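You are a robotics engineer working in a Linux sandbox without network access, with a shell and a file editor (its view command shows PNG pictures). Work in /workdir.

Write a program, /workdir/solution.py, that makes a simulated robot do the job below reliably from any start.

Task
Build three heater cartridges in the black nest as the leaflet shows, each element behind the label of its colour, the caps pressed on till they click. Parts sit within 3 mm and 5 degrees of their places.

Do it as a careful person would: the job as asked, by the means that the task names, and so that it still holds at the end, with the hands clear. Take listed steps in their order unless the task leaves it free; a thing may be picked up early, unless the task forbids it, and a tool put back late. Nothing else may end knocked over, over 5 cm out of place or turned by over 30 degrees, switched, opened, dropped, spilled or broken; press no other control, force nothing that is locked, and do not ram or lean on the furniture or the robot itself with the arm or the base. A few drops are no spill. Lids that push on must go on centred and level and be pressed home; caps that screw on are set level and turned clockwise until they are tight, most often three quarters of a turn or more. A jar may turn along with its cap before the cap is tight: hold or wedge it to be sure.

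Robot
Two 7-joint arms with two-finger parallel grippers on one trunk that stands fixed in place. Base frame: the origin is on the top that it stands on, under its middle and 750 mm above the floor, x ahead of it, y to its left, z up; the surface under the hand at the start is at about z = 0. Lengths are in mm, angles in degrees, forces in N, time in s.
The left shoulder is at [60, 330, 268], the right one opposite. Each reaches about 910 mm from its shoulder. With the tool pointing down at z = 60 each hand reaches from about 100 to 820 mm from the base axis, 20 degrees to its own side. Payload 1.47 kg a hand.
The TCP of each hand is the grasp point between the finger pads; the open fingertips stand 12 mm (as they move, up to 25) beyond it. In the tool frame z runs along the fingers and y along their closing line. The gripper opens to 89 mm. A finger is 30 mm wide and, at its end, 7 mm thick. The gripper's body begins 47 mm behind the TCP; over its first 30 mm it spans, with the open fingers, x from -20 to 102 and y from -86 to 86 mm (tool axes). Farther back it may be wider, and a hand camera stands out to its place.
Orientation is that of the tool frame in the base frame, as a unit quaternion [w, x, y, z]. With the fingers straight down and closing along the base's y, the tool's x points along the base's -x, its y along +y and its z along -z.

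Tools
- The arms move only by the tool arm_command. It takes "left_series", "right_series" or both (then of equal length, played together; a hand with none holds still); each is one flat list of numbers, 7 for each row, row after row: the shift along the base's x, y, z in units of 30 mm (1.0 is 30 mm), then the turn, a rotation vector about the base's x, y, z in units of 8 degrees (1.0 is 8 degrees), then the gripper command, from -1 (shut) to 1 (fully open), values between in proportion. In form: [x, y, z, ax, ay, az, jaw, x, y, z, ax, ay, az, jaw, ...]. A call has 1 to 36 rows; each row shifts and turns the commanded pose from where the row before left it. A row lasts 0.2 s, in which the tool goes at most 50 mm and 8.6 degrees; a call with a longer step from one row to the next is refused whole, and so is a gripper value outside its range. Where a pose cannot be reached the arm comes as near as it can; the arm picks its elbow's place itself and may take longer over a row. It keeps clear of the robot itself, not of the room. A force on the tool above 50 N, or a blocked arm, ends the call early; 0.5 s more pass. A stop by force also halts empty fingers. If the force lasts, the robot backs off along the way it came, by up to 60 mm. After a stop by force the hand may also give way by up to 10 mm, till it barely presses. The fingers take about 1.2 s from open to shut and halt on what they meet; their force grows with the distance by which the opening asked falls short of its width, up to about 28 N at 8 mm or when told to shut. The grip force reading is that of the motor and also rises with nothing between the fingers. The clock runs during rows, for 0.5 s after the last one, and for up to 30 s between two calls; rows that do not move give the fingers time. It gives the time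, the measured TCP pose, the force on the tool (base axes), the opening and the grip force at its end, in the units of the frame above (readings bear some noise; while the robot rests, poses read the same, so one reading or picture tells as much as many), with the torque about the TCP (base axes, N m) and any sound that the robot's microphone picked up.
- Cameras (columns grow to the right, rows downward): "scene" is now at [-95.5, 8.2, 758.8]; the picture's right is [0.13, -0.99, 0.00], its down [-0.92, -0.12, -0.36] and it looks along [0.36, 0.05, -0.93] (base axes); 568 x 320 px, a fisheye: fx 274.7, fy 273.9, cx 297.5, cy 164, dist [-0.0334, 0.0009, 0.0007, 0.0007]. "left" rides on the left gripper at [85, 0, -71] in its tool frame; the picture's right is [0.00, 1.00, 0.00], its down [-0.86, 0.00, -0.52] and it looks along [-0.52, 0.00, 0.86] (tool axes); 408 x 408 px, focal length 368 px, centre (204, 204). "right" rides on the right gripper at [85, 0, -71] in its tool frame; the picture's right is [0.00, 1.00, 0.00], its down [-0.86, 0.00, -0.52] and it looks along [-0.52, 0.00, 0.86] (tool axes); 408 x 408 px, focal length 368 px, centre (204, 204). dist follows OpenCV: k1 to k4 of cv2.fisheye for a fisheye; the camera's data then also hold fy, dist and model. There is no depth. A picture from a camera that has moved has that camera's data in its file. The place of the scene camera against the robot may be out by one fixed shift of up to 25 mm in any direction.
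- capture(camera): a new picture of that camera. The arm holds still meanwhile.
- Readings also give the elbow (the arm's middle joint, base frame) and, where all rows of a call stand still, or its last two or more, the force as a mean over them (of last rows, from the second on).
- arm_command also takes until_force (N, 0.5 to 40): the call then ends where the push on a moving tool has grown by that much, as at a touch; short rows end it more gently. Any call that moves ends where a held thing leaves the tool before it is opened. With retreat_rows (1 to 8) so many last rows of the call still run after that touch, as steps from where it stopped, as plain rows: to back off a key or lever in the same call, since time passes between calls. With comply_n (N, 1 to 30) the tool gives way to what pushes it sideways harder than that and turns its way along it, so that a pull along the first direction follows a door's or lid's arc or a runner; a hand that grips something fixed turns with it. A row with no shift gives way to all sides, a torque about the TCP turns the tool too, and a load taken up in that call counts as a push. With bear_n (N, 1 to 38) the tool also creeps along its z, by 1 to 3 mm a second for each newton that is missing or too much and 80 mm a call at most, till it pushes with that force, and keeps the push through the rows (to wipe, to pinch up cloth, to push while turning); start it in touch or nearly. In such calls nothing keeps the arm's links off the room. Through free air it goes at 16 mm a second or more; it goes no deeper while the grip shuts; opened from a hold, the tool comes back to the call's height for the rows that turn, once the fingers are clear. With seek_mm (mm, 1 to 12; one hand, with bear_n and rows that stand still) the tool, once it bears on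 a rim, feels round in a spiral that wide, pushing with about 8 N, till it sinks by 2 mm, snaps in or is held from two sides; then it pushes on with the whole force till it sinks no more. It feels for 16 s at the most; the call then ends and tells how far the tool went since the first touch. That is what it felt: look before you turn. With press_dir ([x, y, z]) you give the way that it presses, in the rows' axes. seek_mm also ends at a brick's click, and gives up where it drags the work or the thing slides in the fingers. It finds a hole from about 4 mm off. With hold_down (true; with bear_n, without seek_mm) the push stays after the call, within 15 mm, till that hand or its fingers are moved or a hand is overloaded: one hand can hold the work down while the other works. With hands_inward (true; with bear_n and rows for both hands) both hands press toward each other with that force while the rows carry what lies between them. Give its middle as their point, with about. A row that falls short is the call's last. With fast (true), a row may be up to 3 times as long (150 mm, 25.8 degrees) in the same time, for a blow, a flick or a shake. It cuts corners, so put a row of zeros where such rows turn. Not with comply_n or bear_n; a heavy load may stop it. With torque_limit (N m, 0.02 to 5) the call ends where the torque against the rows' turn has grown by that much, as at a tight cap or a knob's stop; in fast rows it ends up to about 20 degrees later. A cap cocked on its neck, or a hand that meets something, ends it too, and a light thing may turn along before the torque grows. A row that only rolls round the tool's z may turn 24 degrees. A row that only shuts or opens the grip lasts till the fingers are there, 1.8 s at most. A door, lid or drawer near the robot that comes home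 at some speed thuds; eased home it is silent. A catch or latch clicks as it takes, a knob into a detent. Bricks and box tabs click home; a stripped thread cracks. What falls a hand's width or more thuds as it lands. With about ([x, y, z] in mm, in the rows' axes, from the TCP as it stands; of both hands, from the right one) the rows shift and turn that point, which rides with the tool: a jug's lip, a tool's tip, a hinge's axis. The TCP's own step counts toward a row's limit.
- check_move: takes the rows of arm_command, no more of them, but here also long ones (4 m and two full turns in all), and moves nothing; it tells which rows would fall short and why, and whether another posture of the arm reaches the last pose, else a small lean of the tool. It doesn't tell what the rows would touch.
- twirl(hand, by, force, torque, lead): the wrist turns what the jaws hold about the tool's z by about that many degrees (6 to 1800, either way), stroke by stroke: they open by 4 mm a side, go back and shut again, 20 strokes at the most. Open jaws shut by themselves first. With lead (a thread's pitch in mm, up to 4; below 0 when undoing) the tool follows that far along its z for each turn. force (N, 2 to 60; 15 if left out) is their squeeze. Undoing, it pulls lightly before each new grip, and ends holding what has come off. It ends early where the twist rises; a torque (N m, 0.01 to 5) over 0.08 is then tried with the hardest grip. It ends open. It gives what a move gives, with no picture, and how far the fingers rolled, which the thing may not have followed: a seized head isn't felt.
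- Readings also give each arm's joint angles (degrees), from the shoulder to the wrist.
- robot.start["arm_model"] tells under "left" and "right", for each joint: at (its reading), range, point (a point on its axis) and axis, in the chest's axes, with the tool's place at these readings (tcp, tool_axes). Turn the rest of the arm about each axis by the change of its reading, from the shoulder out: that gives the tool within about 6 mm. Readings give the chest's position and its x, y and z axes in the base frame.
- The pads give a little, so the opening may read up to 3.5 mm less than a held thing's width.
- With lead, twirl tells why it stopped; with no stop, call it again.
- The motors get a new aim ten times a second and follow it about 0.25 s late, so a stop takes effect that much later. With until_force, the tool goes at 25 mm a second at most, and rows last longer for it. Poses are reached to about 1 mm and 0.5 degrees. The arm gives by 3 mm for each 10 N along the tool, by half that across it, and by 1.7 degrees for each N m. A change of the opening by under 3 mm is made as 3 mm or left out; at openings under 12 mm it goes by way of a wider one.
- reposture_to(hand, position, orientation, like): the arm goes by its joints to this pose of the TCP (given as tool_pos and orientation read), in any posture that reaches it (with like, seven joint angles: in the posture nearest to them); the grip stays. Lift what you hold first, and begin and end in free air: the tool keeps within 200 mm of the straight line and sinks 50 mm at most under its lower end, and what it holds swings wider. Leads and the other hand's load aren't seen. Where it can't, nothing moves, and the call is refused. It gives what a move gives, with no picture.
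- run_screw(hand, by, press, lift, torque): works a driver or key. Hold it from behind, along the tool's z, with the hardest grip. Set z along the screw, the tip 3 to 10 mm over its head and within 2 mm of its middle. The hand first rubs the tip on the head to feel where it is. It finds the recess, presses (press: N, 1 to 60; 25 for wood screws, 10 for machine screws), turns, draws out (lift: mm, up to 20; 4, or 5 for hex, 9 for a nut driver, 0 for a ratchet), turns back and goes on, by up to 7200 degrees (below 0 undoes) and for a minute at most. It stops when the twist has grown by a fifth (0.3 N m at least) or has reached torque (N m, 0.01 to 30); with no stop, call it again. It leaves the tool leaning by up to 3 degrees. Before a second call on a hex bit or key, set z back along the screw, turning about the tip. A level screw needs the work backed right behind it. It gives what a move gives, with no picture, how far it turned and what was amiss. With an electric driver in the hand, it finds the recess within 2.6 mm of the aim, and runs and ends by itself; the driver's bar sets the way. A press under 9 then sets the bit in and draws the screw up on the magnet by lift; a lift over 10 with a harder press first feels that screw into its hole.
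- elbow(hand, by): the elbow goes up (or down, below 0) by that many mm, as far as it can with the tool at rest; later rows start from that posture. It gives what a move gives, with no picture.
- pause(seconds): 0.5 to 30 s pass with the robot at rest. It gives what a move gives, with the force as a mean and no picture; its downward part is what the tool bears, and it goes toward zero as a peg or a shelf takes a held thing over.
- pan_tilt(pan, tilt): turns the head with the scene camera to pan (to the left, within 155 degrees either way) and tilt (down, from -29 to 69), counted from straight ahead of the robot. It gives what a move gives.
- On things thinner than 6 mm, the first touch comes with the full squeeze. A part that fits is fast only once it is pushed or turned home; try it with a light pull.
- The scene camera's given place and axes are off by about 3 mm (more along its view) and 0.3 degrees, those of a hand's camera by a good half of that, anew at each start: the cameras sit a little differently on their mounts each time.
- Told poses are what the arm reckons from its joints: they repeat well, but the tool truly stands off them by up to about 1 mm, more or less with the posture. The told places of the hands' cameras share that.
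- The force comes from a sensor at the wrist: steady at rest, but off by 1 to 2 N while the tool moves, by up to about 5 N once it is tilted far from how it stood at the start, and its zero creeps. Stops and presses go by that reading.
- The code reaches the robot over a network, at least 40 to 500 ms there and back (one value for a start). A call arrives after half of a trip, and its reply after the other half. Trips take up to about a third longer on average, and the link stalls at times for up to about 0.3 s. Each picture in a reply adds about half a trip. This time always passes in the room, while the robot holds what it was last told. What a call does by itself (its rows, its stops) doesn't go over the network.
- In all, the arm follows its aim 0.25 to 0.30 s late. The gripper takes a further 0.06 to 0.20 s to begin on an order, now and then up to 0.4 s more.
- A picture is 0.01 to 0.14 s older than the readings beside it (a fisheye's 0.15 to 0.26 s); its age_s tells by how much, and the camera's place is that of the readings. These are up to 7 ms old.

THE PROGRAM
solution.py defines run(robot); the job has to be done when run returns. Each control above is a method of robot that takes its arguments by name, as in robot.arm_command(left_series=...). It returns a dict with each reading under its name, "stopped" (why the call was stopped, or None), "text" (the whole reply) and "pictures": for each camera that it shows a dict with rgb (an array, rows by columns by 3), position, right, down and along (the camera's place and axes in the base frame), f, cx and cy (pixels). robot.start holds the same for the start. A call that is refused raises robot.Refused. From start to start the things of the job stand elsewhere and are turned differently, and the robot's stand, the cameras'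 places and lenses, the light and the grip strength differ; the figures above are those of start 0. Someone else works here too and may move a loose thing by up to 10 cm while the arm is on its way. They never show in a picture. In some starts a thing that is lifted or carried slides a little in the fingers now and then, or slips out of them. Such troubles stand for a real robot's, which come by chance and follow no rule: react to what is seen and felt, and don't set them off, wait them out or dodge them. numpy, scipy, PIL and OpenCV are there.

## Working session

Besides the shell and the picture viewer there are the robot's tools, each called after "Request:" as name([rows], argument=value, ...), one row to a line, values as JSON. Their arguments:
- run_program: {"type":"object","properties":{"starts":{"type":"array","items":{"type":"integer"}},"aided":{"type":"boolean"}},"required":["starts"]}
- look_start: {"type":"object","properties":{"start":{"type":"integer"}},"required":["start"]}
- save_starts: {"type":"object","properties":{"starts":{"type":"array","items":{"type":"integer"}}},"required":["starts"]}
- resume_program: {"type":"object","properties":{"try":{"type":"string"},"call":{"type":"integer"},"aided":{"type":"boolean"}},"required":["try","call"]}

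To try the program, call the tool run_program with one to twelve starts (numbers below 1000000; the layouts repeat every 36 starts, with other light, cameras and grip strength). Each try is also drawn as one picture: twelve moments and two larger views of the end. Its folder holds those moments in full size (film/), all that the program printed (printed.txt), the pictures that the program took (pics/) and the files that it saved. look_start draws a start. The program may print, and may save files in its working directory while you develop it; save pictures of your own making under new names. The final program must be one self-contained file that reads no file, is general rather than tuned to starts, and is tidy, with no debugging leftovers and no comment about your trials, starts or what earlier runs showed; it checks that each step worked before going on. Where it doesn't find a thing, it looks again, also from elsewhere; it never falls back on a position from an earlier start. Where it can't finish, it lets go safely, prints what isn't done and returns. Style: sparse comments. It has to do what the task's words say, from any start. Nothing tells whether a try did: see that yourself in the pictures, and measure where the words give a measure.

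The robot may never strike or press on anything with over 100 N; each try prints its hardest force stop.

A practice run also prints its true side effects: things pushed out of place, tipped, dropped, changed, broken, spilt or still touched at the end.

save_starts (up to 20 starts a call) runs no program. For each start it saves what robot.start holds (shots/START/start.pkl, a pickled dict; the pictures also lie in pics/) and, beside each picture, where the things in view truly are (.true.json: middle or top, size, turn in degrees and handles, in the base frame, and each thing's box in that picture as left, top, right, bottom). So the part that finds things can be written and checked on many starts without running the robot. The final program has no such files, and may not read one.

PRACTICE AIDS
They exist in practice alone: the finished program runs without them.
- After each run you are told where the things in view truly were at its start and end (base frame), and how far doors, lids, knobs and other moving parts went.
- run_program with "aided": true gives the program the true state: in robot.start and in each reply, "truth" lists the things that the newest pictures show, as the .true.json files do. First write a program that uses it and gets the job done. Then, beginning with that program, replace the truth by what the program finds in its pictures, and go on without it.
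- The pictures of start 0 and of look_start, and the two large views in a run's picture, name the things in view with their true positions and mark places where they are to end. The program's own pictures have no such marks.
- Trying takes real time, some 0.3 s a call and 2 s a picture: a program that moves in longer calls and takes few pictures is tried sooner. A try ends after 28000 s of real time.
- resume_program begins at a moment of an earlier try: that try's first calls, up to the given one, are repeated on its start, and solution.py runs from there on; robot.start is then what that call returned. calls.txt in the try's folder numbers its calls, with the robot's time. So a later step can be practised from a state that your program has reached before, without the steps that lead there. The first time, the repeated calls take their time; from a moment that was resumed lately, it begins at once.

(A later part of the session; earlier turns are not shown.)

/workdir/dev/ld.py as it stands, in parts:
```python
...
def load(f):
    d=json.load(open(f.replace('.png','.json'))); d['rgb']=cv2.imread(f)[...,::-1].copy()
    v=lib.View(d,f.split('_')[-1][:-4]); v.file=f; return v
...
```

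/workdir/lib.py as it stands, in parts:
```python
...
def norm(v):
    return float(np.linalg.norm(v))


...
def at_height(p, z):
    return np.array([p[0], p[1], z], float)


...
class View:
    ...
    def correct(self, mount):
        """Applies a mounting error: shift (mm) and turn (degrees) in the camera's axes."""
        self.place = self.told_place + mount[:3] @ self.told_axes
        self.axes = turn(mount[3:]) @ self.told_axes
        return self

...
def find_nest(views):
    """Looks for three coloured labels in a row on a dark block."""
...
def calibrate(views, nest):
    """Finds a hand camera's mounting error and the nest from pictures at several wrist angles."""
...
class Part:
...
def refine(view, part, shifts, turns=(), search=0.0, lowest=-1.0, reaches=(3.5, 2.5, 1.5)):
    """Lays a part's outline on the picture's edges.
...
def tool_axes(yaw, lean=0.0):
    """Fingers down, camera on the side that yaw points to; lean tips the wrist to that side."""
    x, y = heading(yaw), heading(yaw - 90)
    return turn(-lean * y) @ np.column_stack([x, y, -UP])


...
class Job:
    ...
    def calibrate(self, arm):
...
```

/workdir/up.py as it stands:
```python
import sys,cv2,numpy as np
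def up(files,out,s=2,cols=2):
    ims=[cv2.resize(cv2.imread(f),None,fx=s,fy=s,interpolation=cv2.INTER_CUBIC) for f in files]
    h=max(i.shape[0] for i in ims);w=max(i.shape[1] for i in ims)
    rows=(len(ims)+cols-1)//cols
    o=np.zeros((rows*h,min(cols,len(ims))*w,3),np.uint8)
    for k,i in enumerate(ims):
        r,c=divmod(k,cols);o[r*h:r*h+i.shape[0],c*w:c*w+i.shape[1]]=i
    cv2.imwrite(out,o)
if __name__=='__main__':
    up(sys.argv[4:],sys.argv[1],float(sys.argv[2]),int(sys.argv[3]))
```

Request:
run_program(starts=[0,2,6,14], aided=true)

```text
start 0: the program ran to its end; ended at 247 s after 176 calls; force stops 0; side effects: none; picture: runs/010_start0/film.png
truly, at the start (base frame, mm): cartridge barrel middle [225.0, 56.0, 26.0], turned -167.0 degrees; red heater element middle [360.0, 68.0, 33.0], turned -92.0 degrees; wick tube middle [170.0, 29.0, 20.0], turned 40.0 degrees; silicone seal middle [195.0, -132.0, 4.0], turned 59.0 degrees; cartridge barrel middle [424.0, 140.0, 26.0], turned 142.0 degrees; yellow heater element middle [277.0, 219.0, 33.0], turned -115.0 degrees; wick tube middle [445.0, 14.0, 20.0], turned -176.0 degrees; silicone seal middle [390.0, -11.0, 4.0], turned 133.0 degrees; cartridge barrel middle [389.0, -255.0, 26.0], turned -82.0 degrees; blue heater element middle [152.0, 121.0, 33.0], turned 10.0 degrees; wick tube middle [47.0, -199.0, 20.0], turned 178.0 degrees; silicone seal middle [367.0, -106.0, 4.0], turned -11.0 degrees; end cap middle [208.0, -295.0, 8.0], turned -76.0 degrees; end cap middle [310.0, -435.0, 8.0], turned -69.0 degrees; end cap middle [366.0, -351.0, 8.0], turned -162.0 degrees; leaflet middle [618.0, -71.0, 133.0], turned -87.0 degrees
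truly, at the end (base frame, mm): wick tube middle [169.0, 29.0, 20.0], turned 39.0 degrees; silicone seal middle [195.0, -132.0, 4.0], turned 59.0 degrees; cartridge barrel middle [297.0, -80.0, 32.0], turned 115.0 degrees; cartridge barrel middle [290.0, -144.0, 43.0], turned -62.0 degrees; blue heater element middle [214.0, -171.0, 8.0], turned 112.0 degrees; wick tube middle [47.0, -199.0, 20.0], turned 178.0 degrees; end cap middle [208.0, -295.0, 8.0], turned -76.0 degrees; end cap middle [310.0, -435.0, 8.0], turned -69.0 degrees; end cap middle [366.0, -351.0, 8.0], turned -162.0 degrees
Not done: no way to take ('wick',)

start 2: the program ran to its end; ended at 301 s after 188 calls; force stops 0; side effects: none; picture: runs/010_start2/film.png
truly, at the start (base frame, mm): cartridge barrel middle [399.0, 476.0, 26.0], turned 72.0 degrees; wick tube middle [341.0, -8.0, 20.0], turned -126.0 degrees; silicone seal middle [247.0, -82.0, 4.0], turned -147.0 degrees; cartridge barrel middle [380.0, 200.0, 26.0], turned 41.0 degrees; yellow heater element middle [330.0, 271.0, 33.0], turned -120.0 degrees; wick tube middle [291.0, -153.0, 20.0], turned 11.0 degrees; silicone seal middle [216.0, 97.0, 4.0], turned 113.0 degrees; cartridge barrel middle [149.0, 122.0, 26.0], turned 36.0 degrees; wick tube middle [262.0, 282.0, 20.0], turned -180.0 degrees; silicone seal middle [429.0, 77.0, 4.0], turned 153.0 degrees; end cap middle [99.0, -105.0, 8.0], turned -94.0 degrees; end cap middle [347.0, -98.0, 8.0], turned -76.0 degrees; end cap middle [345.0, -226.0, 8.0], turned -132.0 degrees; leaflet middle [579.0, 48.0, 133.0], turned -87.0 degrees
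truly, at the end (base frame, mm): cartridge barrel middle [297.0, 120.0, 32.0], turned 11.0 degrees; red heater element middle [297.0, 183.0, 43.0], turned -140.0 degrees; wick tube middle [341.0, -8.0, 20.0], turned -126.0 degrees; silicone seal middle [247.0, -82.0, 4.0], turned -147.0 degrees; cartridge barrel middle [297.0, 58.0, 32.0], turned 4.0 degrees; yellow heater element middle [298.0, 121.0, 43.0], turned -148.0 degrees; wick tube middle [292.0, -154.0, 20.0], turned 12.0 degrees; silicone seal middle [216.0, 97.0, 4.0], turned 113.0 degrees; cartridge barrel middle [297.0, 183.0, 32.0], turned 68.0 degrees; blue heater element middle [297.0, 58.0, 43.0], turned -167.0 degrees; wick tube middle [262.0, 282.0, 20.0], turned -180.0 degrees; end cap middle [99.0, -105.0, 8.0], turned -94.0 degrees; end cap middle [347.0, -98.0, 8.0], turned -76.0 degrees; end cap middle [345.0, -226.0, 8.0], turned -132.0 degrees; leaflet middle [579.0, 48.0, 133.0], turned -87.0 degrees; stock carton middle [647.0, -400.0, 50.0], turned -87.0 degrees
Not done: no way to take ('wick',)

start 6: the program ran to its end; ended at 273 s after 198 calls; force stops 0; side effects: none; picture: runs/010_start6/film.png
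truly, at the start (base frame, mm): cartridge barrel middle [391.0, 103.0, 26.0], turned -71.0 degrees; red heater element middle [429.0, 353.0, 33.0], turned -56.0 degrees; wick tube middle [431.0, 8.0, 20.0], turned 106.0 degrees; silicone seal middle [197.0, 40.0, 4.0], turned -178.0 degrees; yellow heater element middle [270.0, 321.0, 33.0], turned -71.0 degrees; wick tube middle [150.0, -54.0, 20.0], turned 1.0 degrees; silicone seal middle [409.0, 178.0, 4.0], turned 173.0 degrees; cartridge barrel middle [349.0, 255.0, 26.0], turned 146.0 degrees; blue heater element middle [214.0, 281.0, 33.0], turned -6.0 degrees; wick tube middle [449.0, -62.0, 20.0], turned -115.0 degrees; silicone seal middle [376.0, -10.0, 4.0], turned -93.0 degrees; end cap middle [117.0, -128.0, 8.0], turned -77.0 degrees; end cap middle [220.0, -188.0, 8.0], turned -110.0 degrees; end cap middle [350.0, -148.0, 8.0], turned 98.0 degrees; leaflet middle [619.0, -55.0, 133.0], turned -94.0 degrees
truly, at the end (base frame, mm): cartridge barrel middle [297.0, 70.0, 32.0], turned -88.0 degrees; silicone seal middle [197.0, 40.0, 4.0], turned -178.0 degrees; cartridge barrel middle [297.0, 8.0, 32.0], turned -170.0 degrees; yellow heater element middle [297.0, 71.0, 43.0], turned -121.0 degrees; wick tube middle [152.0, -53.0, 20.0], turned 0.0 degrees; cartridge barrel middle [297.0, 132.0, 32.0], turned 128.0 degrees; end cap middle [117.0, -128.0, 8.0], turned -77.0 degrees; stock carton middle [647.0, -450.0, 50.0], turned -87.0 degrees
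Not done: no way to take ('wick',)

start 14: the program ran to its end; ended at 313 s after 201 calls; force stops 0; side effects: none; picture: runs/010_start14/film.png
truly, at the start (base frame, mm): cartridge barrel middle [95.0, 224.0, 26.0], turned 122.0 degrees; red heater element middle [210.0, 248.0, 33.0], turned -92.0 degrees; wick tube middle [332.0, -119.0, 20.0], turned 168.0 degrees; silicone seal middle [118.0, -173.0, 4.0], turned -166.0 degrees; cartridge barrel middle [234.0, -66.0, 26.0], turned -47.0 degrees; yellow heater element middle [270.0, 257.0, 33.0], turned 177.0 degrees; wick tube middle [150.0, 31.0, 20.0], turned 147.0 degrees; silicone seal middle [391.0, 3.0, 4.0], turned 79.0 degrees; cartridge barrel middle [585.0, 247.0, 26.0], turned -125.0 degrees; blue heater element middle [171.0, 158.0, 33.0], turned -83.0 degrees; wick tube middle [191.0, -412.0, 20.0], turned 60.0 degrees; silicone seal middle [419.0, -309.0, 4.0], turned 47.0 degrees; end cap middle [170.0, -247.0, 8.0], turned -62.0 degrees; end cap middle [315.0, -328.0, 8.0], turned -30.0 degrees; end cap middle [253.0, -179.0, 8.0], turned -81.0 degrees; leaflet middle [614.0, -11.0, 133.0], turned -92.0 degrees
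truly, at the end (base frame, mm): cartridge barrel middle [297.0, 19.0, 32.0], turned 142.0 degrees; red heater element middle [297.0, 82.0, 43.0], turned -111.0 degrees; wick tube middle [332.0, -119.0, 20.0], turned 168.0 degrees; silicone seal middle [118.0, -173.0, 4.0], turned -166.0 degrees; cartridge barrel middle [297.0, -42.0, 32.0], turned -46.0 degrees; wick tube middle [151.0, 30.0, 20.0], turned 147.0 degrees; silicone seal middle [391.0, 3.0, 4.0], turned 79.0 degrees; cartridge barrel middle [297.0, 82.0, 32.0], turned -170.0 degrees; wick tube middle [191.0, -412.0, 20.0], turned 60.0 degrees; silicone seal middle [419.0, -309.0, 4.0], turned 47.0 degrees; end cap middle [170.0, -247.0, 8.0], turned -62.0 degrees; end cap middle [315.0, -328.0, 8.0], turned -30.0 degrees; end cap middle [253.0, -179.0, 8.0], turned -81.0 degrees; stock carton middle [647.0, -500.0, 50.0], turned -87.0 degrees
Not done: no way to take ('wick',)
```

```bash
cd /workdir; ls runs/010_start0; grep -v -E "^(left|right) at|^swing|^PIC" runs/010_start0/log.txt | cut -c1-260 | head -90; tail -1 runs/010_start*/log.txt
```

```text
calls.txt
film
film.png
log.txt
pics
printed.txt
solution.py
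views.pkl
wall -640.0
calibrated right [-0.82  0.24  0.72 -0.03 -0.38 -0.24] Nest(centre=array([298.91, -79.86,  25.  ]), yaw=np.float64(0.02593732726876047), colours=('blue', 'yellow', 'red')) 0.82 4
calibrated left [-0.68  2.8  -3.58 -0.28 -0.13 -0.08] Nest(centre=array([296.59, -79.6 ,  25.  ]), yaw=np.float64(-0.19503400138341853), colours=('blue', 'yellow', 'red')) 0.95 4
parts [('yellow', [275.0, 219.0], np.float64(0.74)), ('wick', [444.0, 13.0], np.float64(0.74)), ('cap', [368.0, -353.0], np.float64(0.69)), ('cap', [311.0, -438.0], np.float64(0.59)), ('wick', [49.0, -201.0], np.float64(0.67)), ('barrel', [392.0, -255.0], np.f
pick barrel [225.82  58.27   0.  ] left -133.63 0 cost 27.66 back 45
confirm barrel [225.82  58.27   0.  ] [225.43  56.76   0.  ] 0.73 6067
held [-0.42  0.   54.84] [ 0. -0. -1.] shown [ 0.75  0.07 52.79] [ 0. -0. -1.] 0.83
in hand [ 0.1  -0.03 -0.14] [0. 0. 0.] 0.73 w 31.9
socket [-0.36  0.25  0.  ] 1.0
STOP barrel 2 foot [296.77 -17.93   5.75] tips 35.91 M [0.05, 0.03, -0.01]
pick barrel [427.85 145.16   0.  ] left -56.7 0 cost 29.59 back 45
confirm barrel [427.85 145.16   0.  ] [423.5  141.39   0.  ] 0.81 6085
held [ 0.06  0.   54.98] [-0.  0. -1.] shown [ 1.53  0.06 52.9 ] [ 0.  0. -1.] 0.78
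in hand [-0.14 -0.01  0.12] [0. 0. 0.] 0.75 w 31.3
socket [-0.25  0.13  0.  ] 1.0
STOP barrel 1 foot [296.51 -79.73  22.92] tips 53.17 M [0.04, 0.04, -0.03]
pick barrel [ 391.78 -254.57    0.  ] right 12.8 0 cost 26.7 back 45
confirm barrel [ 391.78 -254.57    0.  ] [ 389.71 -255.57    0.  ] 0.66 6275
held [-1.94  0.   54.24] [ 0.  0. -1.] shown [-0.51 -0.71 52.13] [ 0.  0. -1.] 0.7
in hand [ 0.03 -0.03 -0.11] [0. 0. 0.] 0.65 w 31.9
socket [ 0.11 -0.59  0.  ] 0.93
STOP barrel 0 foot [ 299.28 -142.21   23.86] tips 53.39 M [0.06, -0.03, 0.02]
pick blue [151.92 124.69   0.  ] left -65.92 0 cost 20.7 back 45
confirm blue [151.92 124.69   0.  ] [152.15 122.13   0.  ] 0.78 2156
held [ 0.74  0.   76.94] [-0.  0. -1.] shown [ 0.43  0.4  77.27] [-0.01  0.   -1.  ] 0.7
in hand [ 0.3   0.02 -1.31] [0.02 0.   0.  ] 0.61 w 7.5
barrel [-1.75 -2.28  0.  ] 0.2
STOP blue 0 foot [ 295.75 -146.15   72.07] tips 124.01 M [0.0, 0.05, -0.02]
pick yellow [275.19 219.02   0.  ] left -27.31 0 cost 20.81 back 45
confirm yellow [275.19 219.02   0.  ] [276.27 220.15   0.  ] 1.0 2144
held [-0.05  0.   77.52] [ 0.  0. -1.] shown [-2.68  0.14 79.19] [ 0.01  0.   -1.  ] 0.75
in hand [-0.21  0.03  0.37] [-0.  0. -0.] 0.7 w 8.1
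barrel [-0.37  1.04  0.  ] 0.88
STOP yellow 1 foot [296.36 -78.83   9.48] tips 61.98 M [0.04, 0.02, -0.01]
pick red [362.46  71.31   0.  ] left -40.56 0 cost 27.05 back 45
confirm red [362.46  71.31   0.  ] [359.51  69.24   0.  ] 0.87 2142
held [ 0.49  0.   77.12] [-0. -0. -1.] shown [-0.07  0.42 77.37] [-0. -0. -1.] 0.6
in hand [ 0.89  0.27 -2.17] [0.02 0.   0.  ] 0.64 w 8.1
barrel [-0.8   0.56  0.  ] 0.9
STOP red 2 foot [296.56 -17.38   9.58] tips 61.68 M [0.02, 0.07, -0.03]
pick wick [168.63  30.79   0.  ] left -70.07 0 cost 23.85 back 45
confirm wick [168.63  30.79   0.  ] [169.28  29.88   0.  ] 0.97 3333
pick wick [169.28  29.88   0.  ] left -55.01 0 cost 24.75 back 45
confirm wick [169.28  29.88   0.  ] [168.94  29.79   0.  ] 0.99 3335
pick wick [168.94  29.79   0.  ] left -40.08 0 cost 26.1 back 45
confirm wick [168.94  29.79   0.  ] [169.12  29.46   0.  ] 0.97 3307
pick wick [169.12  29.46   0.  ] left -115.07 0 cost 27.06 back 45
confirm wick [169.12  29.46   0.  ] [169.85  29.68   0.  ] 0.99 3292
TROUBLE no way to take ('wick',)
real 549.43tail: option used in invalid context -- 1
```

```bash
cd /workdir && tail -42 runs/010_start0/log.txt | cut -c1-220 | head -24; for s in 2 6 14; do echo == $s; grep -E "^(calib|held|in hand|socket|barrel|STOP|aside|no route|refused|check|real|wall)" runs/010_start$s/log.txt | cut -c1-130| sed 's/Nest(centre=array//; s/np.float64//' ; done
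```

```text
pick wick [168.63  30.79   0.  ] left -70.07 0 cost 23.85 back 45
swing [ 70. -31.   0. 164.   0.  47.   0.] [-2. -0.  2. -0.  1.  0. -1.]
left at [153.1  73.2 125.2] err [-0.19  0.11  0.2 ] F [0.6, -0.4, 0.2] w 19.7 t 197.0 
PIC 49 left
confirm wick [168.63  30.79   0.  ] [169.28  29.88   0.  ] 0.97 3333
left at [168.9  30.2 124.8] err [-0.38  0.32 -0.2 ] F [0.3, -0.3, 0.1] w 42.9 t 199.1 
left at [168.9  30.3  53.2] err [-0.38  0.42  0.14] F [0.2, -0.4, 0.4] w 42.9 t 202.7 
left at [168.9  30.1  53.7] err [-0.38  0.22  0.64] F [0.3, -0.8, 1.2] w 19.1 t 204.1 
left at [168.9  30.1  52.7] err [-0.38  0.22 -0.36] F [0.2, -0.4, 0.2] w 42.9 t 205.6 
left at [169.   30.3 125.4] err [-0.28  0.42  0.4 ] F [0.3, -0.6, 0.1] w 42.9 t 207.0 
pick wick [169.28  29.88   0.  ] left -55.01 0 cost 24.75 back 45
swing [ 72. -31.   0. 163.   0.  47.  17.] [-2. -0.  2. -0.  1.  0. -1.]
left at [143.   67.1 125. ] err [-0.48  0.35  0.  ] F [0.3, -0.4, 0.0] w 42.9 t 209.8 
PIC 50 left
confirm wick [169.28  29.88   0.  ] [168.94  29.79   0.  ] 0.99 3335
left at [168.7  29.6 125. ] err [-0.24 -0.19  0.  ] F [0.4, -0.3, 0.1] w 42.9 t 211.9 
left at [168.8  29.9  53.3] err [-0.14  0.11  0.24] F [0.6, -0.4, 0.1] w 42.9 t 215.4 
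left at [168.8  29.9  53.6] err [-0.14  0.11  0.54] F [0.8, -0.4, 0.2] w 19.1 t 217.5 
left at [168.8  29.9  53.5] err [-0.14  0.11  0.44] F [0.3, -0.3, 0.1] w 42.9 t 218.9 
left at [168.4  30.4 125.1] err [-0.54  0.61  0.1 ] F [0.3, -0.4, -0.2] w 42.9 t 220.4 
pick wick [168.94  29.79   0.  ] left -40.08 0 cost 26.1 back 45
swing [ 75. -29.   0. 162.   0.  47.  35.] [-1. -0.  1.  0.  1. -0. -1.]
left at [134.5  59.1 125.1] err [-0.01  0.34  0.1 ] F [0.5, -0.2, 0.3] w 42.9 t 223.1 
PIC 51 left
== 2
wall -545.0
calibrated right [-1.02  1.69 -4.64 -0.02 -0.05 -0.05] ([298.66, 119.74,  25.  ]), yaw=(0.0528519737845
calibrated left [ 0.36  1.47 -0.95 -0.2   0.04  0.01] ([297.23, 120.37,  25.  ]), yaw=(-0.0690710443529
held [ 0.28  0.   54.98] [ 0.  0. -1.] shown [ 1.36  0.21 52.68] [ 0.01  0.   -1.  ] 0.73
in hand [ 0.05 -0.09 -0.23] [0. 0. 0.] 0.61 w 31.1
socket [0.02 0.17 0.  ] 1.0
STOP barrel 2 foot [296.72 182.3   22.52] tips 52.75 M [0.0, 0.08, 0.0]
held [-0.93  0.   54.91] [ 0.  0. -1.] shown [-0.57  0.04 53.51] [ 0.01  0.   -1.  ] 0.71
in hand [ 0.75  0.03 -0.96] [ 0. -0.  0.] 0.66 w 31.1
socket [0.2  0.01 0.  ] 1.0
STOP barrel 1 foot [297.28 120.25  22.78] tips 52.95 M [0.04, 0.03, 0.0]
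held [-0.17  0.   54.38] [-0.  0. -1.] shown [ 0.6  0.2 52.4] [ 0.  0. -1.] 0.67
in hand [ 0.09 -0.06 -0.04] [-0. -0. -0.] 0.68 w 31.1
socket [0.27 0.05 0.  ] 1.0
STOP barrel 0 foot [297.41  58.76  22.42] tips 52.05 M [0.03, 0.03, -0.01]
held [-0.86  0.   77.11] [ 0. -0. -1.] shown [ 0.08  0.07 74.63] [ 0.03 -0.   -1.  ] 0.79
in hand [ 0.55  0.06 -0.98] [ 0.01 -0.    0.  ] 0.84 w 7.9
barrel [-0.85  1.6   0.  ] 0.82
STOP red 2 foot [296.27 183.55   9.79] tips 61.89 M [0.06, 0.03, 0.0]
held [-0.79  0.   77.2 ] [ 0.  0. -1.] shown [-2.76  0.22 78.29] [ 0.01  0.   -1.  ] 0.86
in hand [ 1.97 -0.15 -1.53] [-0.  0. -0.] 0.69 w 7.6
barrel [-0.37  0.52  0.  ] 0.82
STOP yellow 1 foot [297.61 120.72   9.8 ] tips 62.0 M [0.01, 0.02, 0.0]
held [13.39  0.   75.64] [-0.26  0.   -0.96] shown [13.96  0.06 73.01] [-0.22  0.   -0.98] 0.69
aside Pose(at=array([243.85, 484.27,   0.  ]), yaw=40.0, lean=0.0) 21.22
held [-0.14  0.   77.28] [ 0. -0. -1.] shown [-2.07  0.28 78.1 ] [ 0.01 -0.   -1.  ] 0.7
in hand [ 1.82 -0.15 -1.74] [ 0. -0.  0.] 0.78 w 7.9
barrel [-0.11 -0.11  0.  ] 0.87
STOP blue 0 foot [297.33  58.18   9.82] tips 62.09 M [-0.05, 0.05, 0.0]
real 669.68
== 6
wall -585.0
calibrated right [ 0.92 -0.79 -0.35  0.17  0.12  0.04] ([298.85,  70.35,  25.  ]), yaw=(-0.190331305444
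calibrated left [-0.7   1.58 -2.13 -0.08  0.01 -0.02] ([297.4,  69.9,  25. ]), yaw=(0.26372019198599544
held [-0.19  0.   54.56] [ 0.  0. -1.] shown [ 1.14  0.43 52.65] [ 0.01  0.   -1.  ] 0.72
in hand [-0.14 -0.08  0.31] [-0. -0. -0.] 0.74 w 31.7
socket [0.17 0.53 0.  ] 1.0
STOP barrel 2 foot [296.91 132.18  22.65] tips 52.46 M [0.02, 0.01, 0.01]
held [-0.64  0.   54.22] [ 0.01 -0.   -1.  ] shown [ 0.14  0.62 52.9 ] [ 0.01 -0.   -1.  ] 0.74
in hand [ 0.42 -0.11 -0.27] [-0.  0. -0.] 0.61 w 31.7
socket [0.29 0.05 0.  ] 1.0
STOP barrel 1 foot [296.72  69.97  22.68] tips 52.19 M [0.01, 0.03, 0.01]
held [ 2.68  0.   54.66] [-0.1   0.   -0.99] shown [ 3.35  0.29 52.95] [-0.09  0.   -1.  ] 0.76
aside Pose(at=array([243.85, 484.27,   0.  ]), yaw=40.0, lean=0.0) 20.73
held [-0.62  0.   54.29] [ 0.  0. -1.] shown [ 0.91  0.33 52.3 ] [ 0.01  0.   -1.  ] 0.76
in hand [ 0.22 -0.09 -0.02] [-0.  0. -0.] 0.67 w 31.9
socket [-0.15 -0.01  0.  ] 0.98
STOP barrel 0 foot [296.86   7.95   5.81] tips 35.41 M [0.02, 0.02, 0.0]
held [-0.79  0.   76.87] [ 0.  0. -1.] shown [ 0.25  0.3  75.35] [ 0.03  0.   -1.  ] 0.76
in hand [ 1.81 -0.02 -0.87] [ 0. -0.  0.] 0.76 w 7.7
barrel [-0.3   1.33  0.  ] 0.79
STOP yellow 1 foot [297.04  70.91  11.13] tips 63.0 M [-0.01, 0.04, 0.01]
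held [-0.4  0.  77.7] [ 0. -0. -1.] shown [ 0.08  0.61 76.17] [ 0.03 -0.   -1.  ] 0.72
in hand [ 0.27 -0.03  0.34] [-0.01 -0.   -0.  ] 0.78 w 7.9
barrel [-0.52  1.25  0.  ] 0.85
STOP red 2 foot [297.34 132.94   9.7 ] tips 62.39 M [-0.01, 0.01, 0.01]
held [10.73  0.   75.95] [-0.21 -0.   -0.98] shown [ 8.79  0.8  77.23] [-0.23 -0.   -0.97] 0.78
aside Pose(at=array([290.7 , 263.85,   0.  ]), yaw=-16.0, lean=0.0) 20.98
held [-0.43  0.   76.97] [ 0.  0. -1.] shown [-1.41  0.68 77.16] [-0.01  0.   -1.  ] 0.68
in hand [ 1.34 -0.18 -0.72] [ 0.02 -0.    0.  ] 0.72 w 7.9
barrel [-0.33  0.55  0.  ] 0.88
STOP blue 0 foot [297.2    8.4   10.13] tips 62.09 M [0.03, 0.01, 0.0]
real 620.2
== 14
wall -640.0
calibrated right [-0.82 -1.87  2.52  0.    0.04 -0.01] ([295.75,  18.78,  25.  ]), yaw=(-0.024560579956
calibrated left [-0.88  3.94 -1.98  0.06  0.05  0.02] ([297.08,  19.47,  25.  ]), yaw=(0.11006834963289
held [ 2.88  0.   54.2 ] [-0.  0. -1.] shown [ 4.18 -0.43 52.74] [ 0.  0. -1.] 0.63
in hand [-0.39  0.    0.19] [0. 0. 0.] 0.71 w 32.0
socket [-0.21 -0.04  0.  ] 1.0
STOP barrel 0 foot [296.32 -42.5   22.89] tips 52.41 M [0.0, -0.11, 0.0]
held [ 0.88  0.   54.1 ] [ 0. -0. -1.] shown [ 2.13 -0.68 52.11] [ 0.01 -0.   -1.  ] 0.71
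in hand [-0.32  0.03 -0.01] [0. 0. 0.] 0.63 w 30.7
socket [ 0.04 -0.05  0.  ] 0.95
STOP barrel 2 foot [296.95  81.25  23.5 ] tips 52.83 M [0.04, 0.0, 0.0]
held [10.51  0.   52.65] [-0.36 -0.   -0.93] shown [10.98 -0.83 51.21] [-0.36 -0.   -0.93] 0.73
aside Pose(at=array([334.16, 207.98,   0.  ]), yaw=-24.0, lean=0.0) 25.65
held [ 0.29  0.   54.54] [-0. -0. -1.] shown [ 0.42 -0.64 52.74] [ 0. -0. -1.] 0.72
in hand [ 0.39 -0.03 -0.38] [-0.  0. -0.] 0.68 w 30.7
socket [0.37 0.23 0.  ] 1.0
STOP barrel 1 foot [297.73  19.62   5.76] tips 35.53 M [0.02, 0.02, 0.0]
held [ 0.01  0.   77.13] [ 0. -0. -1.] shown [-1.25 -0.85 77.17] [ 0.03 -0.   -1.  ] 0.73
in hand [ 2.02  0.22 -2.62] [ 0.01 -0.    0.  ] 0.76 w 7.7
barrel [-0.19  0.36  0.  ] 0.89
STOP yellow 1 foot [297.29  19.13   9.87] tips 62.0 M [-0.02, 0.03, 0.01]
held [ 2.19  0.   76.85] [-0.05  0.   -1.  ] shown [ 1.97 -0.69 76.7 ] [-0.04  0.   -1.  ] 0.71
in hand [ 0.71 -0.04 -1.88] [ 0.02  0.   -0.  ] 0.83 w 8.0
barrel [0.11 1.13 0.  ] 0.84
STOP blue 0 foot [297.77 -41.57   9.83] tips 61.68 M [-0.02, -0.03, 0.0]
held [ 7.84  0.   76.33] [-0.15  0.   -0.99] shown [ 7.56 -0.81 76.7 ] [-0.15  0.   -0.99] 0.53
aside Pose(at=array([263.63, 202.82,   0.  ]), yaw=-32.0, lean=0.0) 20.95
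held [-0.05  0.   76.79] [ 0. -0. -1.] shown [ 0.61 -0.61 74.87] [ 0.04 -0.   -1.  ] 0.82
in hand [ 0.39  0.01 -0.64] [ 0. -0.  0.] 0.89 w 8.0
barrel [0.09 0.89 0.  ] 0.89
STOP red 2 foot [296.74  81.83  10.31] tips 62.08 M [-0.05, 0.04, 0.0]
real 695.96
```

```bash
cd /workdir && for s in 0 2 6 14; do echo == $s; grep -B2 -A3 -E "^STOP barrel" runs/010_start$s/log.txt | grep -E " at |STOP" | cut -c1-110 | awk 'NR%5!=0' ; done | head -60
```

```text
== 0
left at [296.7 -17.8  87.8] err [ 0.45  0.08 -0.04] F [0.1, 0.0, -0.1] w 31.9 t 73.2 
left at [296.7 -18.1  60.6] err [ 0.45 -0.22  5.76] F [0.2, 0.1, 0.9] w 31.9 t 75.3 stopped in row 2 (left han
STOP barrel 2 foot [296.77 -17.93   5.75] tips 35.91 M [0.05, 0.03, -0.01]
left at [296.5 -17.9  61.6] err [-0.2  0.2  0. ] F [0.2, -0.2, -0.1] w 31.9 t 76.3 
left at [296.6 -79.7  87.7] err [ 0.2  -0.24 -0.28] F [0.3, -0.2, 0.3] w 31.3 t 96.2 
left at [296.5 -79.6  77.9] err [ 0.1  -0.14 22.92] F [0.4, 0.5, 0.7] w 31.3 t 97.7 stopped in row 2 (left han
STOP barrel 1 foot [296.51 -79.73  22.92] tips 53.17 M [0.04, 0.04, -0.03]
left at [296.6 -80.   78.9] err [ 0.1 -0.4  0. ] F [0.2, -0.2, 0.1] w 31.3 t 98.7 
right at [ 300.5 -141.5   87.5] err [-0.48  0.12  0.26] F [0.4, -0.6, -0.4] w 31.9 t 120.5 
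right at [ 301.1 -141.5   78.1] err [ 0.12  0.12 23.86] F [-0.1, -0.1, 0.4] w 31.6 t 122.0 stopped in row 2 (r
STOP barrel 0 foot [ 299.28 -142.21   23.86] tips 53.39 M [0.06, -0.03, 0.02]
right at [ 300.9 -141.5   78.9] err [-0.2  0.  -0.2] F [0.2, -0.3, -0.4] w 31.6 t 123.0 
== 2
left at [297.2 182.8  87.8] err [ 0.01  0.13 -0.18] F [0.2, -0.1, 0.4] w 31.1 t 85.9 
left at [296.7 182.6  77.5] err [-0.49 -0.07 22.52] F [-0.4, -0.1, 0.6] w 31.1 t 87.5 stopped in row 2 (left h
STOP barrel 2 foot [296.72 182.3   22.52] tips 52.75 M [0.0, 0.08, 0.0]
left at [297.  182.5  78.6] err [ 0.3 -0.1  0.1] F [0.3, 0.1, -0.3] w 31.1 t 88.8 
left at [298.3 120.1  87.5] err [ 0.29  0.19 -0.42] F [0.3, -0.1, 0.1] w 31.1 t 111.7 
left at [297.9 119.7  77.7] err [-0.11 -0.21 22.78] F [-0.5, 0.1, 0.5] w 31.1 t 113.3 stopped in row 2 (left h
STOP barrel 1 foot [297.28 120.25  22.78] tips 52.95 M [0.04, 0.03, 0.0]
left at [298.3 119.4  79. ] err [ 0.4 -0.3  0.3] F [0.5, 0.2, -0.1] w 31.1 t 114.7 
left at [298.   58.8  87.8] err [0.31 0.29 0.42] F [0.5, -0.1, 0.3] w 31.1 t 136.0 
left at [297.6  58.6  76.8] err [-0.09  0.09 22.42] F [0.3, -0.2, 0.0] w 31.1 t 137.6 stopped in row 2 (left h
STOP barrel 0 foot [297.41  58.76  22.42] tips 52.05 M [0.03, 0.03, -0.01]
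left at [297.7  58.4  78.2] err [ 0.1 -0.2  0.4] F [0.1, -0.3, -0.1] w 31.1 t 139.0 
== 6
left at [297.5 133.1  87.1] err [-0.13  0.6  -0.46] F [0.2, -0.2, 0.0] w 31.7 t 71.1 
left at [297.4 132.6  77.2] err [-0.23  0.1  22.64] F [-0.4, 0.0, 0.1] w 31.2 t 72.4 stopped in row 2 (left ha
STOP barrel 2 foot [296.91 132.18  22.65] tips 52.46 M [0.02, 0.01, 0.01]
left at [297.8 132.7  78.5] err [0.4 0.1 0.3] F [0.1, -0.1, 0.1] w 31.2 t 73.3 
left at [298.   70.6  87.5] err [-0.38  0.48  0.28] F [0.2, -0.4, -0.2] w 31.7 t 90.7 
left at [297.5  70.2  76.9] err [-0.88  0.08 22.68] F [-0.2, -0.4, 0.2] w 31.7 t 92.0 stopped in row 2 (left h
STOP barrel 1 foot [296.72  69.97  22.68] tips 52.19 M [0.01, 0.03, 0.01]
left at [297.7  70.3  78.1] err [0.2 0.1 0.2] F [0.2, -0.1, -0.1] w 31.7 t 92.9 
left at [297.9   8.6  87.1] err [-0.23  0.75 -0.19] F [0.2, -0.2, -0.2] w 31.9 t 133.0 
left at [297.5   7.9  60.1] err [-0.63  0.05  5.81] F [-0.6, -0.5, 0.8] w 31.9 t 135.1 stopped in row 2 (left 
STOP barrel 0 foot [296.86   7.95   5.81] tips 35.41 M [0.02, 0.02, 0.0]
left at [297.6   7.9  60.6] err [ 0.1  0.  -0.5] F [-1.8, -1.8, -0.8] w 31.9 t 136.0 
== 14
right at [292.9 -43.9  87. ] err [ 0.06 -0.14 -0.21] F [-0.6, 0.1, 0.0] w 32.0 t 82.6 
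right at [293.6 -43.2  77.1] err [ 0.76  0.56 22.89] F [1.4, 0.3, -0.2] w 32.0 t 84.2 stopped in row 2 (right 
STOP barrel 0 foot [296.32 -42.5   22.89] tips 52.41 M [0.0, -0.11, 0.0]
right at [293.  -43.2  78.3] err [-0.6  0.   0.2] F [1.5, 0.1, 0.1] w 32.0 t 85.4 
left at [296.6  80.2  87.1] err [0.05 0.   0.  ] F [0.0, 0.0, -0.1] w 30.7 t 113.1 
left at [296.4  80.2  77.6] err [-0.15  0.   23.5 ] F [-0.3, 0.0, 0.1] w 30.7 t 114.6 stopped in row 2 (left h
STOP barrel 2 foot [296.95  81.25  23.5 ] tips 52.83 M [0.04, 0.0, 0.0]
left at [296.9  79.9  78.5] err [ 0.5 -0.3 -0.1] F [0.0, 0.0, -0.2] w 30.7 t 115.9 
left at [296.7  19.8  87.4] err [-0.08  0.28 -0.14] F [-0.2, 0.1, -0.1] w 30.7 t 159.7 
left at [297.   19.6  60.3] err [0.22 0.08 5.76] F [0.0, 0.2, 0.8] w 30.7 t 161.9 stopped in row 2 (left hand)
STOP barrel 1 foot [297.73  19.62   5.76] tips 35.53 M [0.02, 0.02, 0.0]
left at [297.   19.4  61.4] err [ 0.  -0.2  0.1] F [0.2, -0.2, 0.1] w 30.7 t 163.1 
```

```bash
cd /workdir && ls runs/010_start0/pics/*.png | sed -n '22,45p' | xargs -n1 basename | tr '\n' ' '; python3 up.py v/a.png 1 5 $(ls runs/010_start0/pics/*.png | sed -n '27,41p')
```

```text
051_left.png 057_left.png 061_left.png 065_left.png 069_left.png 072_left.png 078_left.png 082_left.png 085_left.png 090_left.png 094_right.png 100_right.png 103_right.png 107_right.png 111_right.png 115_left.png 121_left.png 124_left.png 128_left.png 132_left.png 134_left.png 140_left.png 144_left.png 147_left.png 
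```

View /workdir/v/a.png

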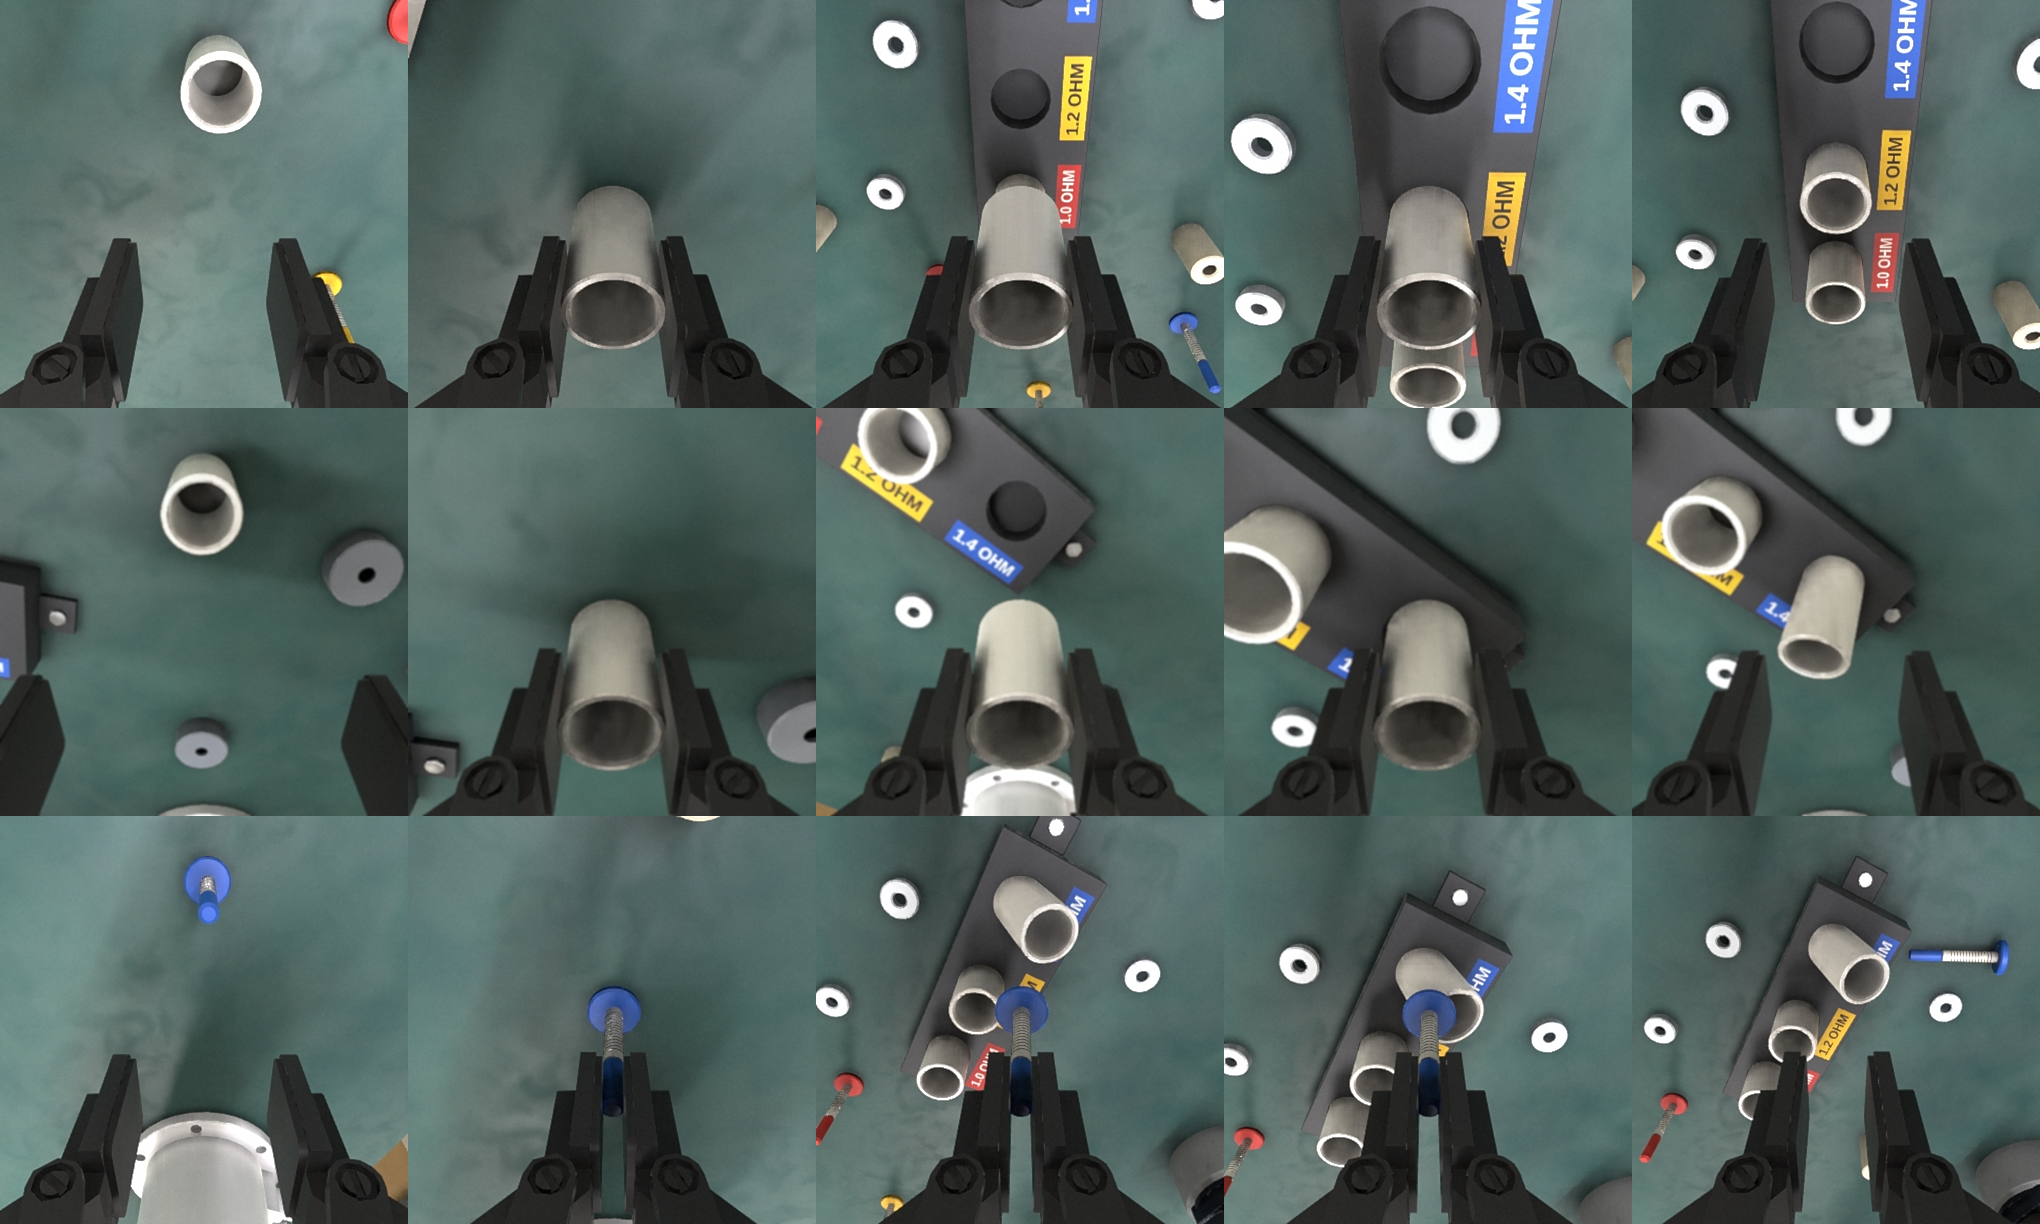

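```bash
cd /workdir && cat >> dev/ld.py <<'E'

import pickle
def run_views(d):
    fs=[f for f in sorted(glob.glob(f'{d}/pics/*.png'),key=lambda f:int(f.split('/')[-1].split('_')[0])) if not f.split('/')[-1].startswith('000') and 'scene' not in f]
    M=[]
    with open(f'{d}/views.pkl','rb') as f:
        while True:
            try: M.append(pickle.load(f))
            except EOFError: break
    V=[]
    for m in M:
        while True:
            f=fs.pop(0); p=json.load(open(f.replace('.png','.json')))['position']
            if np.linalg.norm(np.array(p)-m['place'])<.5: break
        v=load(f); v.place,v.axes=m['mount']; v.tool_at,v.tool_axes,v.opening=m['tool_at'],m['tool_axes'],m['opening']
        v.held=None if m['held'] is None else lib.Part(*m['held']); v.n=m['n']; V.append(v)
    return V
E
cat > /tmp/d.py <<'E'
import sys,time; sys.path.insert(0,'dev')
from ld import *
from lib import *
for top,k in ((25,1),(24,62/61.8),(23,62.2/61.8)):
  lib.NEST_TOP=top; lib.PITCH=61.8*k; lib.SOCKET_R=16.45*k; lib.NEST_FRONT=-39.7*k; lib.NEST_BACK=27.6*k; lib.NEST_HALF=94.4*k; lib.LABEL_X=-29.9*k
  print('top',top)
  for s in (0,2,6,14):
    V=run_views(f'runs/010_start{s}')
    nest=lib.find_nest(V[:10])
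    for h,cv in (('right',V[10:14]),('left',V[14:18])):
        m,n,share=lib.calibrate(cv,nest)
        out=[]
        for i,v in enumerate(V[18:],18):
            if v.camera==h and v.held is not None and v.held.kind=='barrel' and V[i-1].held is None and v.tool_at[2]>150 or (v.camera==h and v.held is not None and v.held.kind=='barrel' and V[i-1].held is None):
                r=V[i-1].correct(m); hv=V[i-2].correct(m)
                if hv.camera!=h or r.tool_at[2]>70: continue
                p=lib.refine(hv,lib.Part('barrel',lib.at_height(r.tool_at+r.tool_axes@v.held.foot,0),lib.UP),lib.LEVEL,search=3)
                x,y,z=r.tool_axes.T
                q=lib.refine(r,p,[3*x,3*y,z],[2*y],search=2)
                q2=lib.refine(r,p,[3*x,3*y],search=2)
                out.append(((q.foot-p.foot)@r.tool_axes).round(1).tolist()+[round(((q.foot-r.tool_at)@r.tool_axes)[1],2)]+[round(((q2.foot-p.foot)@r.tool_axes)[0],2)])
        print(s,h,m,n.centre,round(share,2),np.array(out).tolist())
E
python3 /tmp/d.py
```

```text
top 25
0 right [-0.82  0.24  0.72 -0.03 -0.38 -0.24] [298.91 -79.86  25.  ] 0.82 [[1.5, 0.2, -2.1, -0.74, -0.39]]
0 left [-0.68  2.8  -3.58 -0.28 -0.13 -0.08] [296.59 -79.6   25.  ] 0.95 [[1.2, 0.0, -2.1, 0.07, -0.58], [1.5, -0.5, -2.1, 0.06, -0.31]]
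2 right [-1.02  1.69 -4.64 -0.02 -0.05 -0.05] [298.66 119.74  25.  ] 0.9 []
2 left [ 0.36  1.47 -0.95 -0.2   0.04  0.01] [297.23 120.37  25.  ] 0.97 [[-1.8, -0.9, 2.3, 0.02, 0.06], [-2.0, -0.2, 2.4, -0.02, 0.06], [0.7, -0.6, -2.0, 0.2, -0.91]]
6 right [ 0.92 -0.79 -0.35  0.17  0.12  0.04] [298.85  70.35  25.  ] 0.9 []
6 left [-0.7   1.58 -2.13 -0.08  0.01 -0.02] [297.4  69.9  25. ] 0.92 [[1.4, -0.6, -2.0, 0.43, -0.12], [1.0, -0.3, -1.6, 0.59, -0.21], [1.5, -0.5, -1.9, 0.34, -0.06]]
14 right [-0.82 -1.87  2.52  0.    0.04 -0.01] [295.75  18.78  25.  ] 0.94 [[1.2, 0.2, -1.3, -0.43, -0.0]]
14 left [-0.88  3.94 -1.98  0.06  0.05  0.02] [297.08  19.47  25.  ] 0.89 [[1.1, 0.3, -1.8, -0.72, -0.3], [0.1, 1.0, -1.8, -0.65, -1.39]]
top 24
0 right [-0.78 -0.36  0.97  0.01 -0.38 -0.23] [298.9  -79.86  24.  ] 0.8 [[1.3, 0.2, -1.7, -0.71, -0.1]]
0 left [-0.64  2.2  -3.36 -0.24 -0.12 -0.08] [296.57 -79.59  24.  ] 0.95 [[1.1, 0.0, -1.7, 0.08, -0.26], [1.4, -0.4, -1.7, 0.08, 0.03]]
2 right [-1.03  1.13 -4.41  0.01 -0.05 -0.05] [298.67 119.74  24.  ] 0.9 []
2 left [ 0.37  0.93 -0.73 -0.17  0.04  0.01] [297.22 120.37  24.  ] 0.97 [[1.0, -0.7, -1.9, 0.22, -0.5], [0.9, -0.1, -1.8, 0.07, -0.56], [0.8, -0.6, -1.7, 0.19, -0.62]]
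6 right [ 0.85 -1.38 -0.13  0.21  0.11  0.03] [298.85  70.33  24.  ] 0.9 []
6 left [-0.66  1.01 -1.92 -0.04  0.02 -0.02] [297.4   69.89  24.  ] 0.92 [[1.3, -0.5, -1.5, 0.45, 0.18], [1.0, -0.3, -1.3, 0.6, 0.07], [1.5, -0.5, -1.6, 0.36, 0.27]]
14 right [-0.85 -2.44  2.77  0.04  0.04 -0.01] [295.75  18.76  24.  ] 0.94 [[2.6, 0.2, -2.0, -0.44, 0.38]]
14 left [-0.83  3.38 -1.76  0.09  0.06  0.03] [297.07  19.47  24.  ] 0.89 [[1.0, 0.3, -1.4, -0.71, -0.05], [0.1, 1.0, -1.5, -0.64, -1.07]]
top 23
0 right [-0.74 -0.96  1.19  0.06 -0.37 -0.23] [298.89 -79.86  23.  ] 0.78 [[1.2, 0.2, -1.3, -0.69, 0.18]]
0 left [-0.6   1.62 -3.16 -0.2  -0.1  -0.07] [296.56 -79.57  23.  ] 0.95 [[1.1, 0.1, -1.3, 0.11, 0.05], [1.3, -0.4, -1.3, 0.1, 0.32]]
2 right [-1.04  0.57 -4.22  0.05 -0.05 -0.05] [298.67 119.74  23.  ] 0.9 []
2 left [ 0.39  0.4  -0.52 -0.14  0.04  0.01] [297.22 120.36  23.  ] 0.97 [[0.9, -0.7, -1.5, 0.24, -0.21], [0.8, -0.1, -1.5, 0.09, -0.28], [0.7, -0.6, -1.3, 0.19, -0.32]]
6 right [ 0.79 -1.95  0.09  0.24  0.09  0.03] [298.85  70.31  23.  ] 0.9 []
6 left [-0.63  0.48 -1.7  -0.02  0.03 -0.01] [297.39  69.89  23.  ] 0.92 [[1.2, -0.5, -1.1, 0.47, 0.46], [1.0, -0.3, -0.9, 0.61, 0.37], [1.4, -0.4, -1.2, 0.37, 0.57]]
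14 right [-0.92 -3.01  3.02  0.07  0.02 -0.02] [295.74  18.74  23.  ] 0.94 [[2.5, 0.2, -1.6, -0.46, 0.79]]
14 left [-0.79  2.82 -1.55  0.13  0.07  0.04] [297.06  19.46  23.  ] 0.89 [[0.9, 0.4, -1.1, -0.68, 0.2], [0.0, 1.0, -1.1, -0.62, -0.77]]
```

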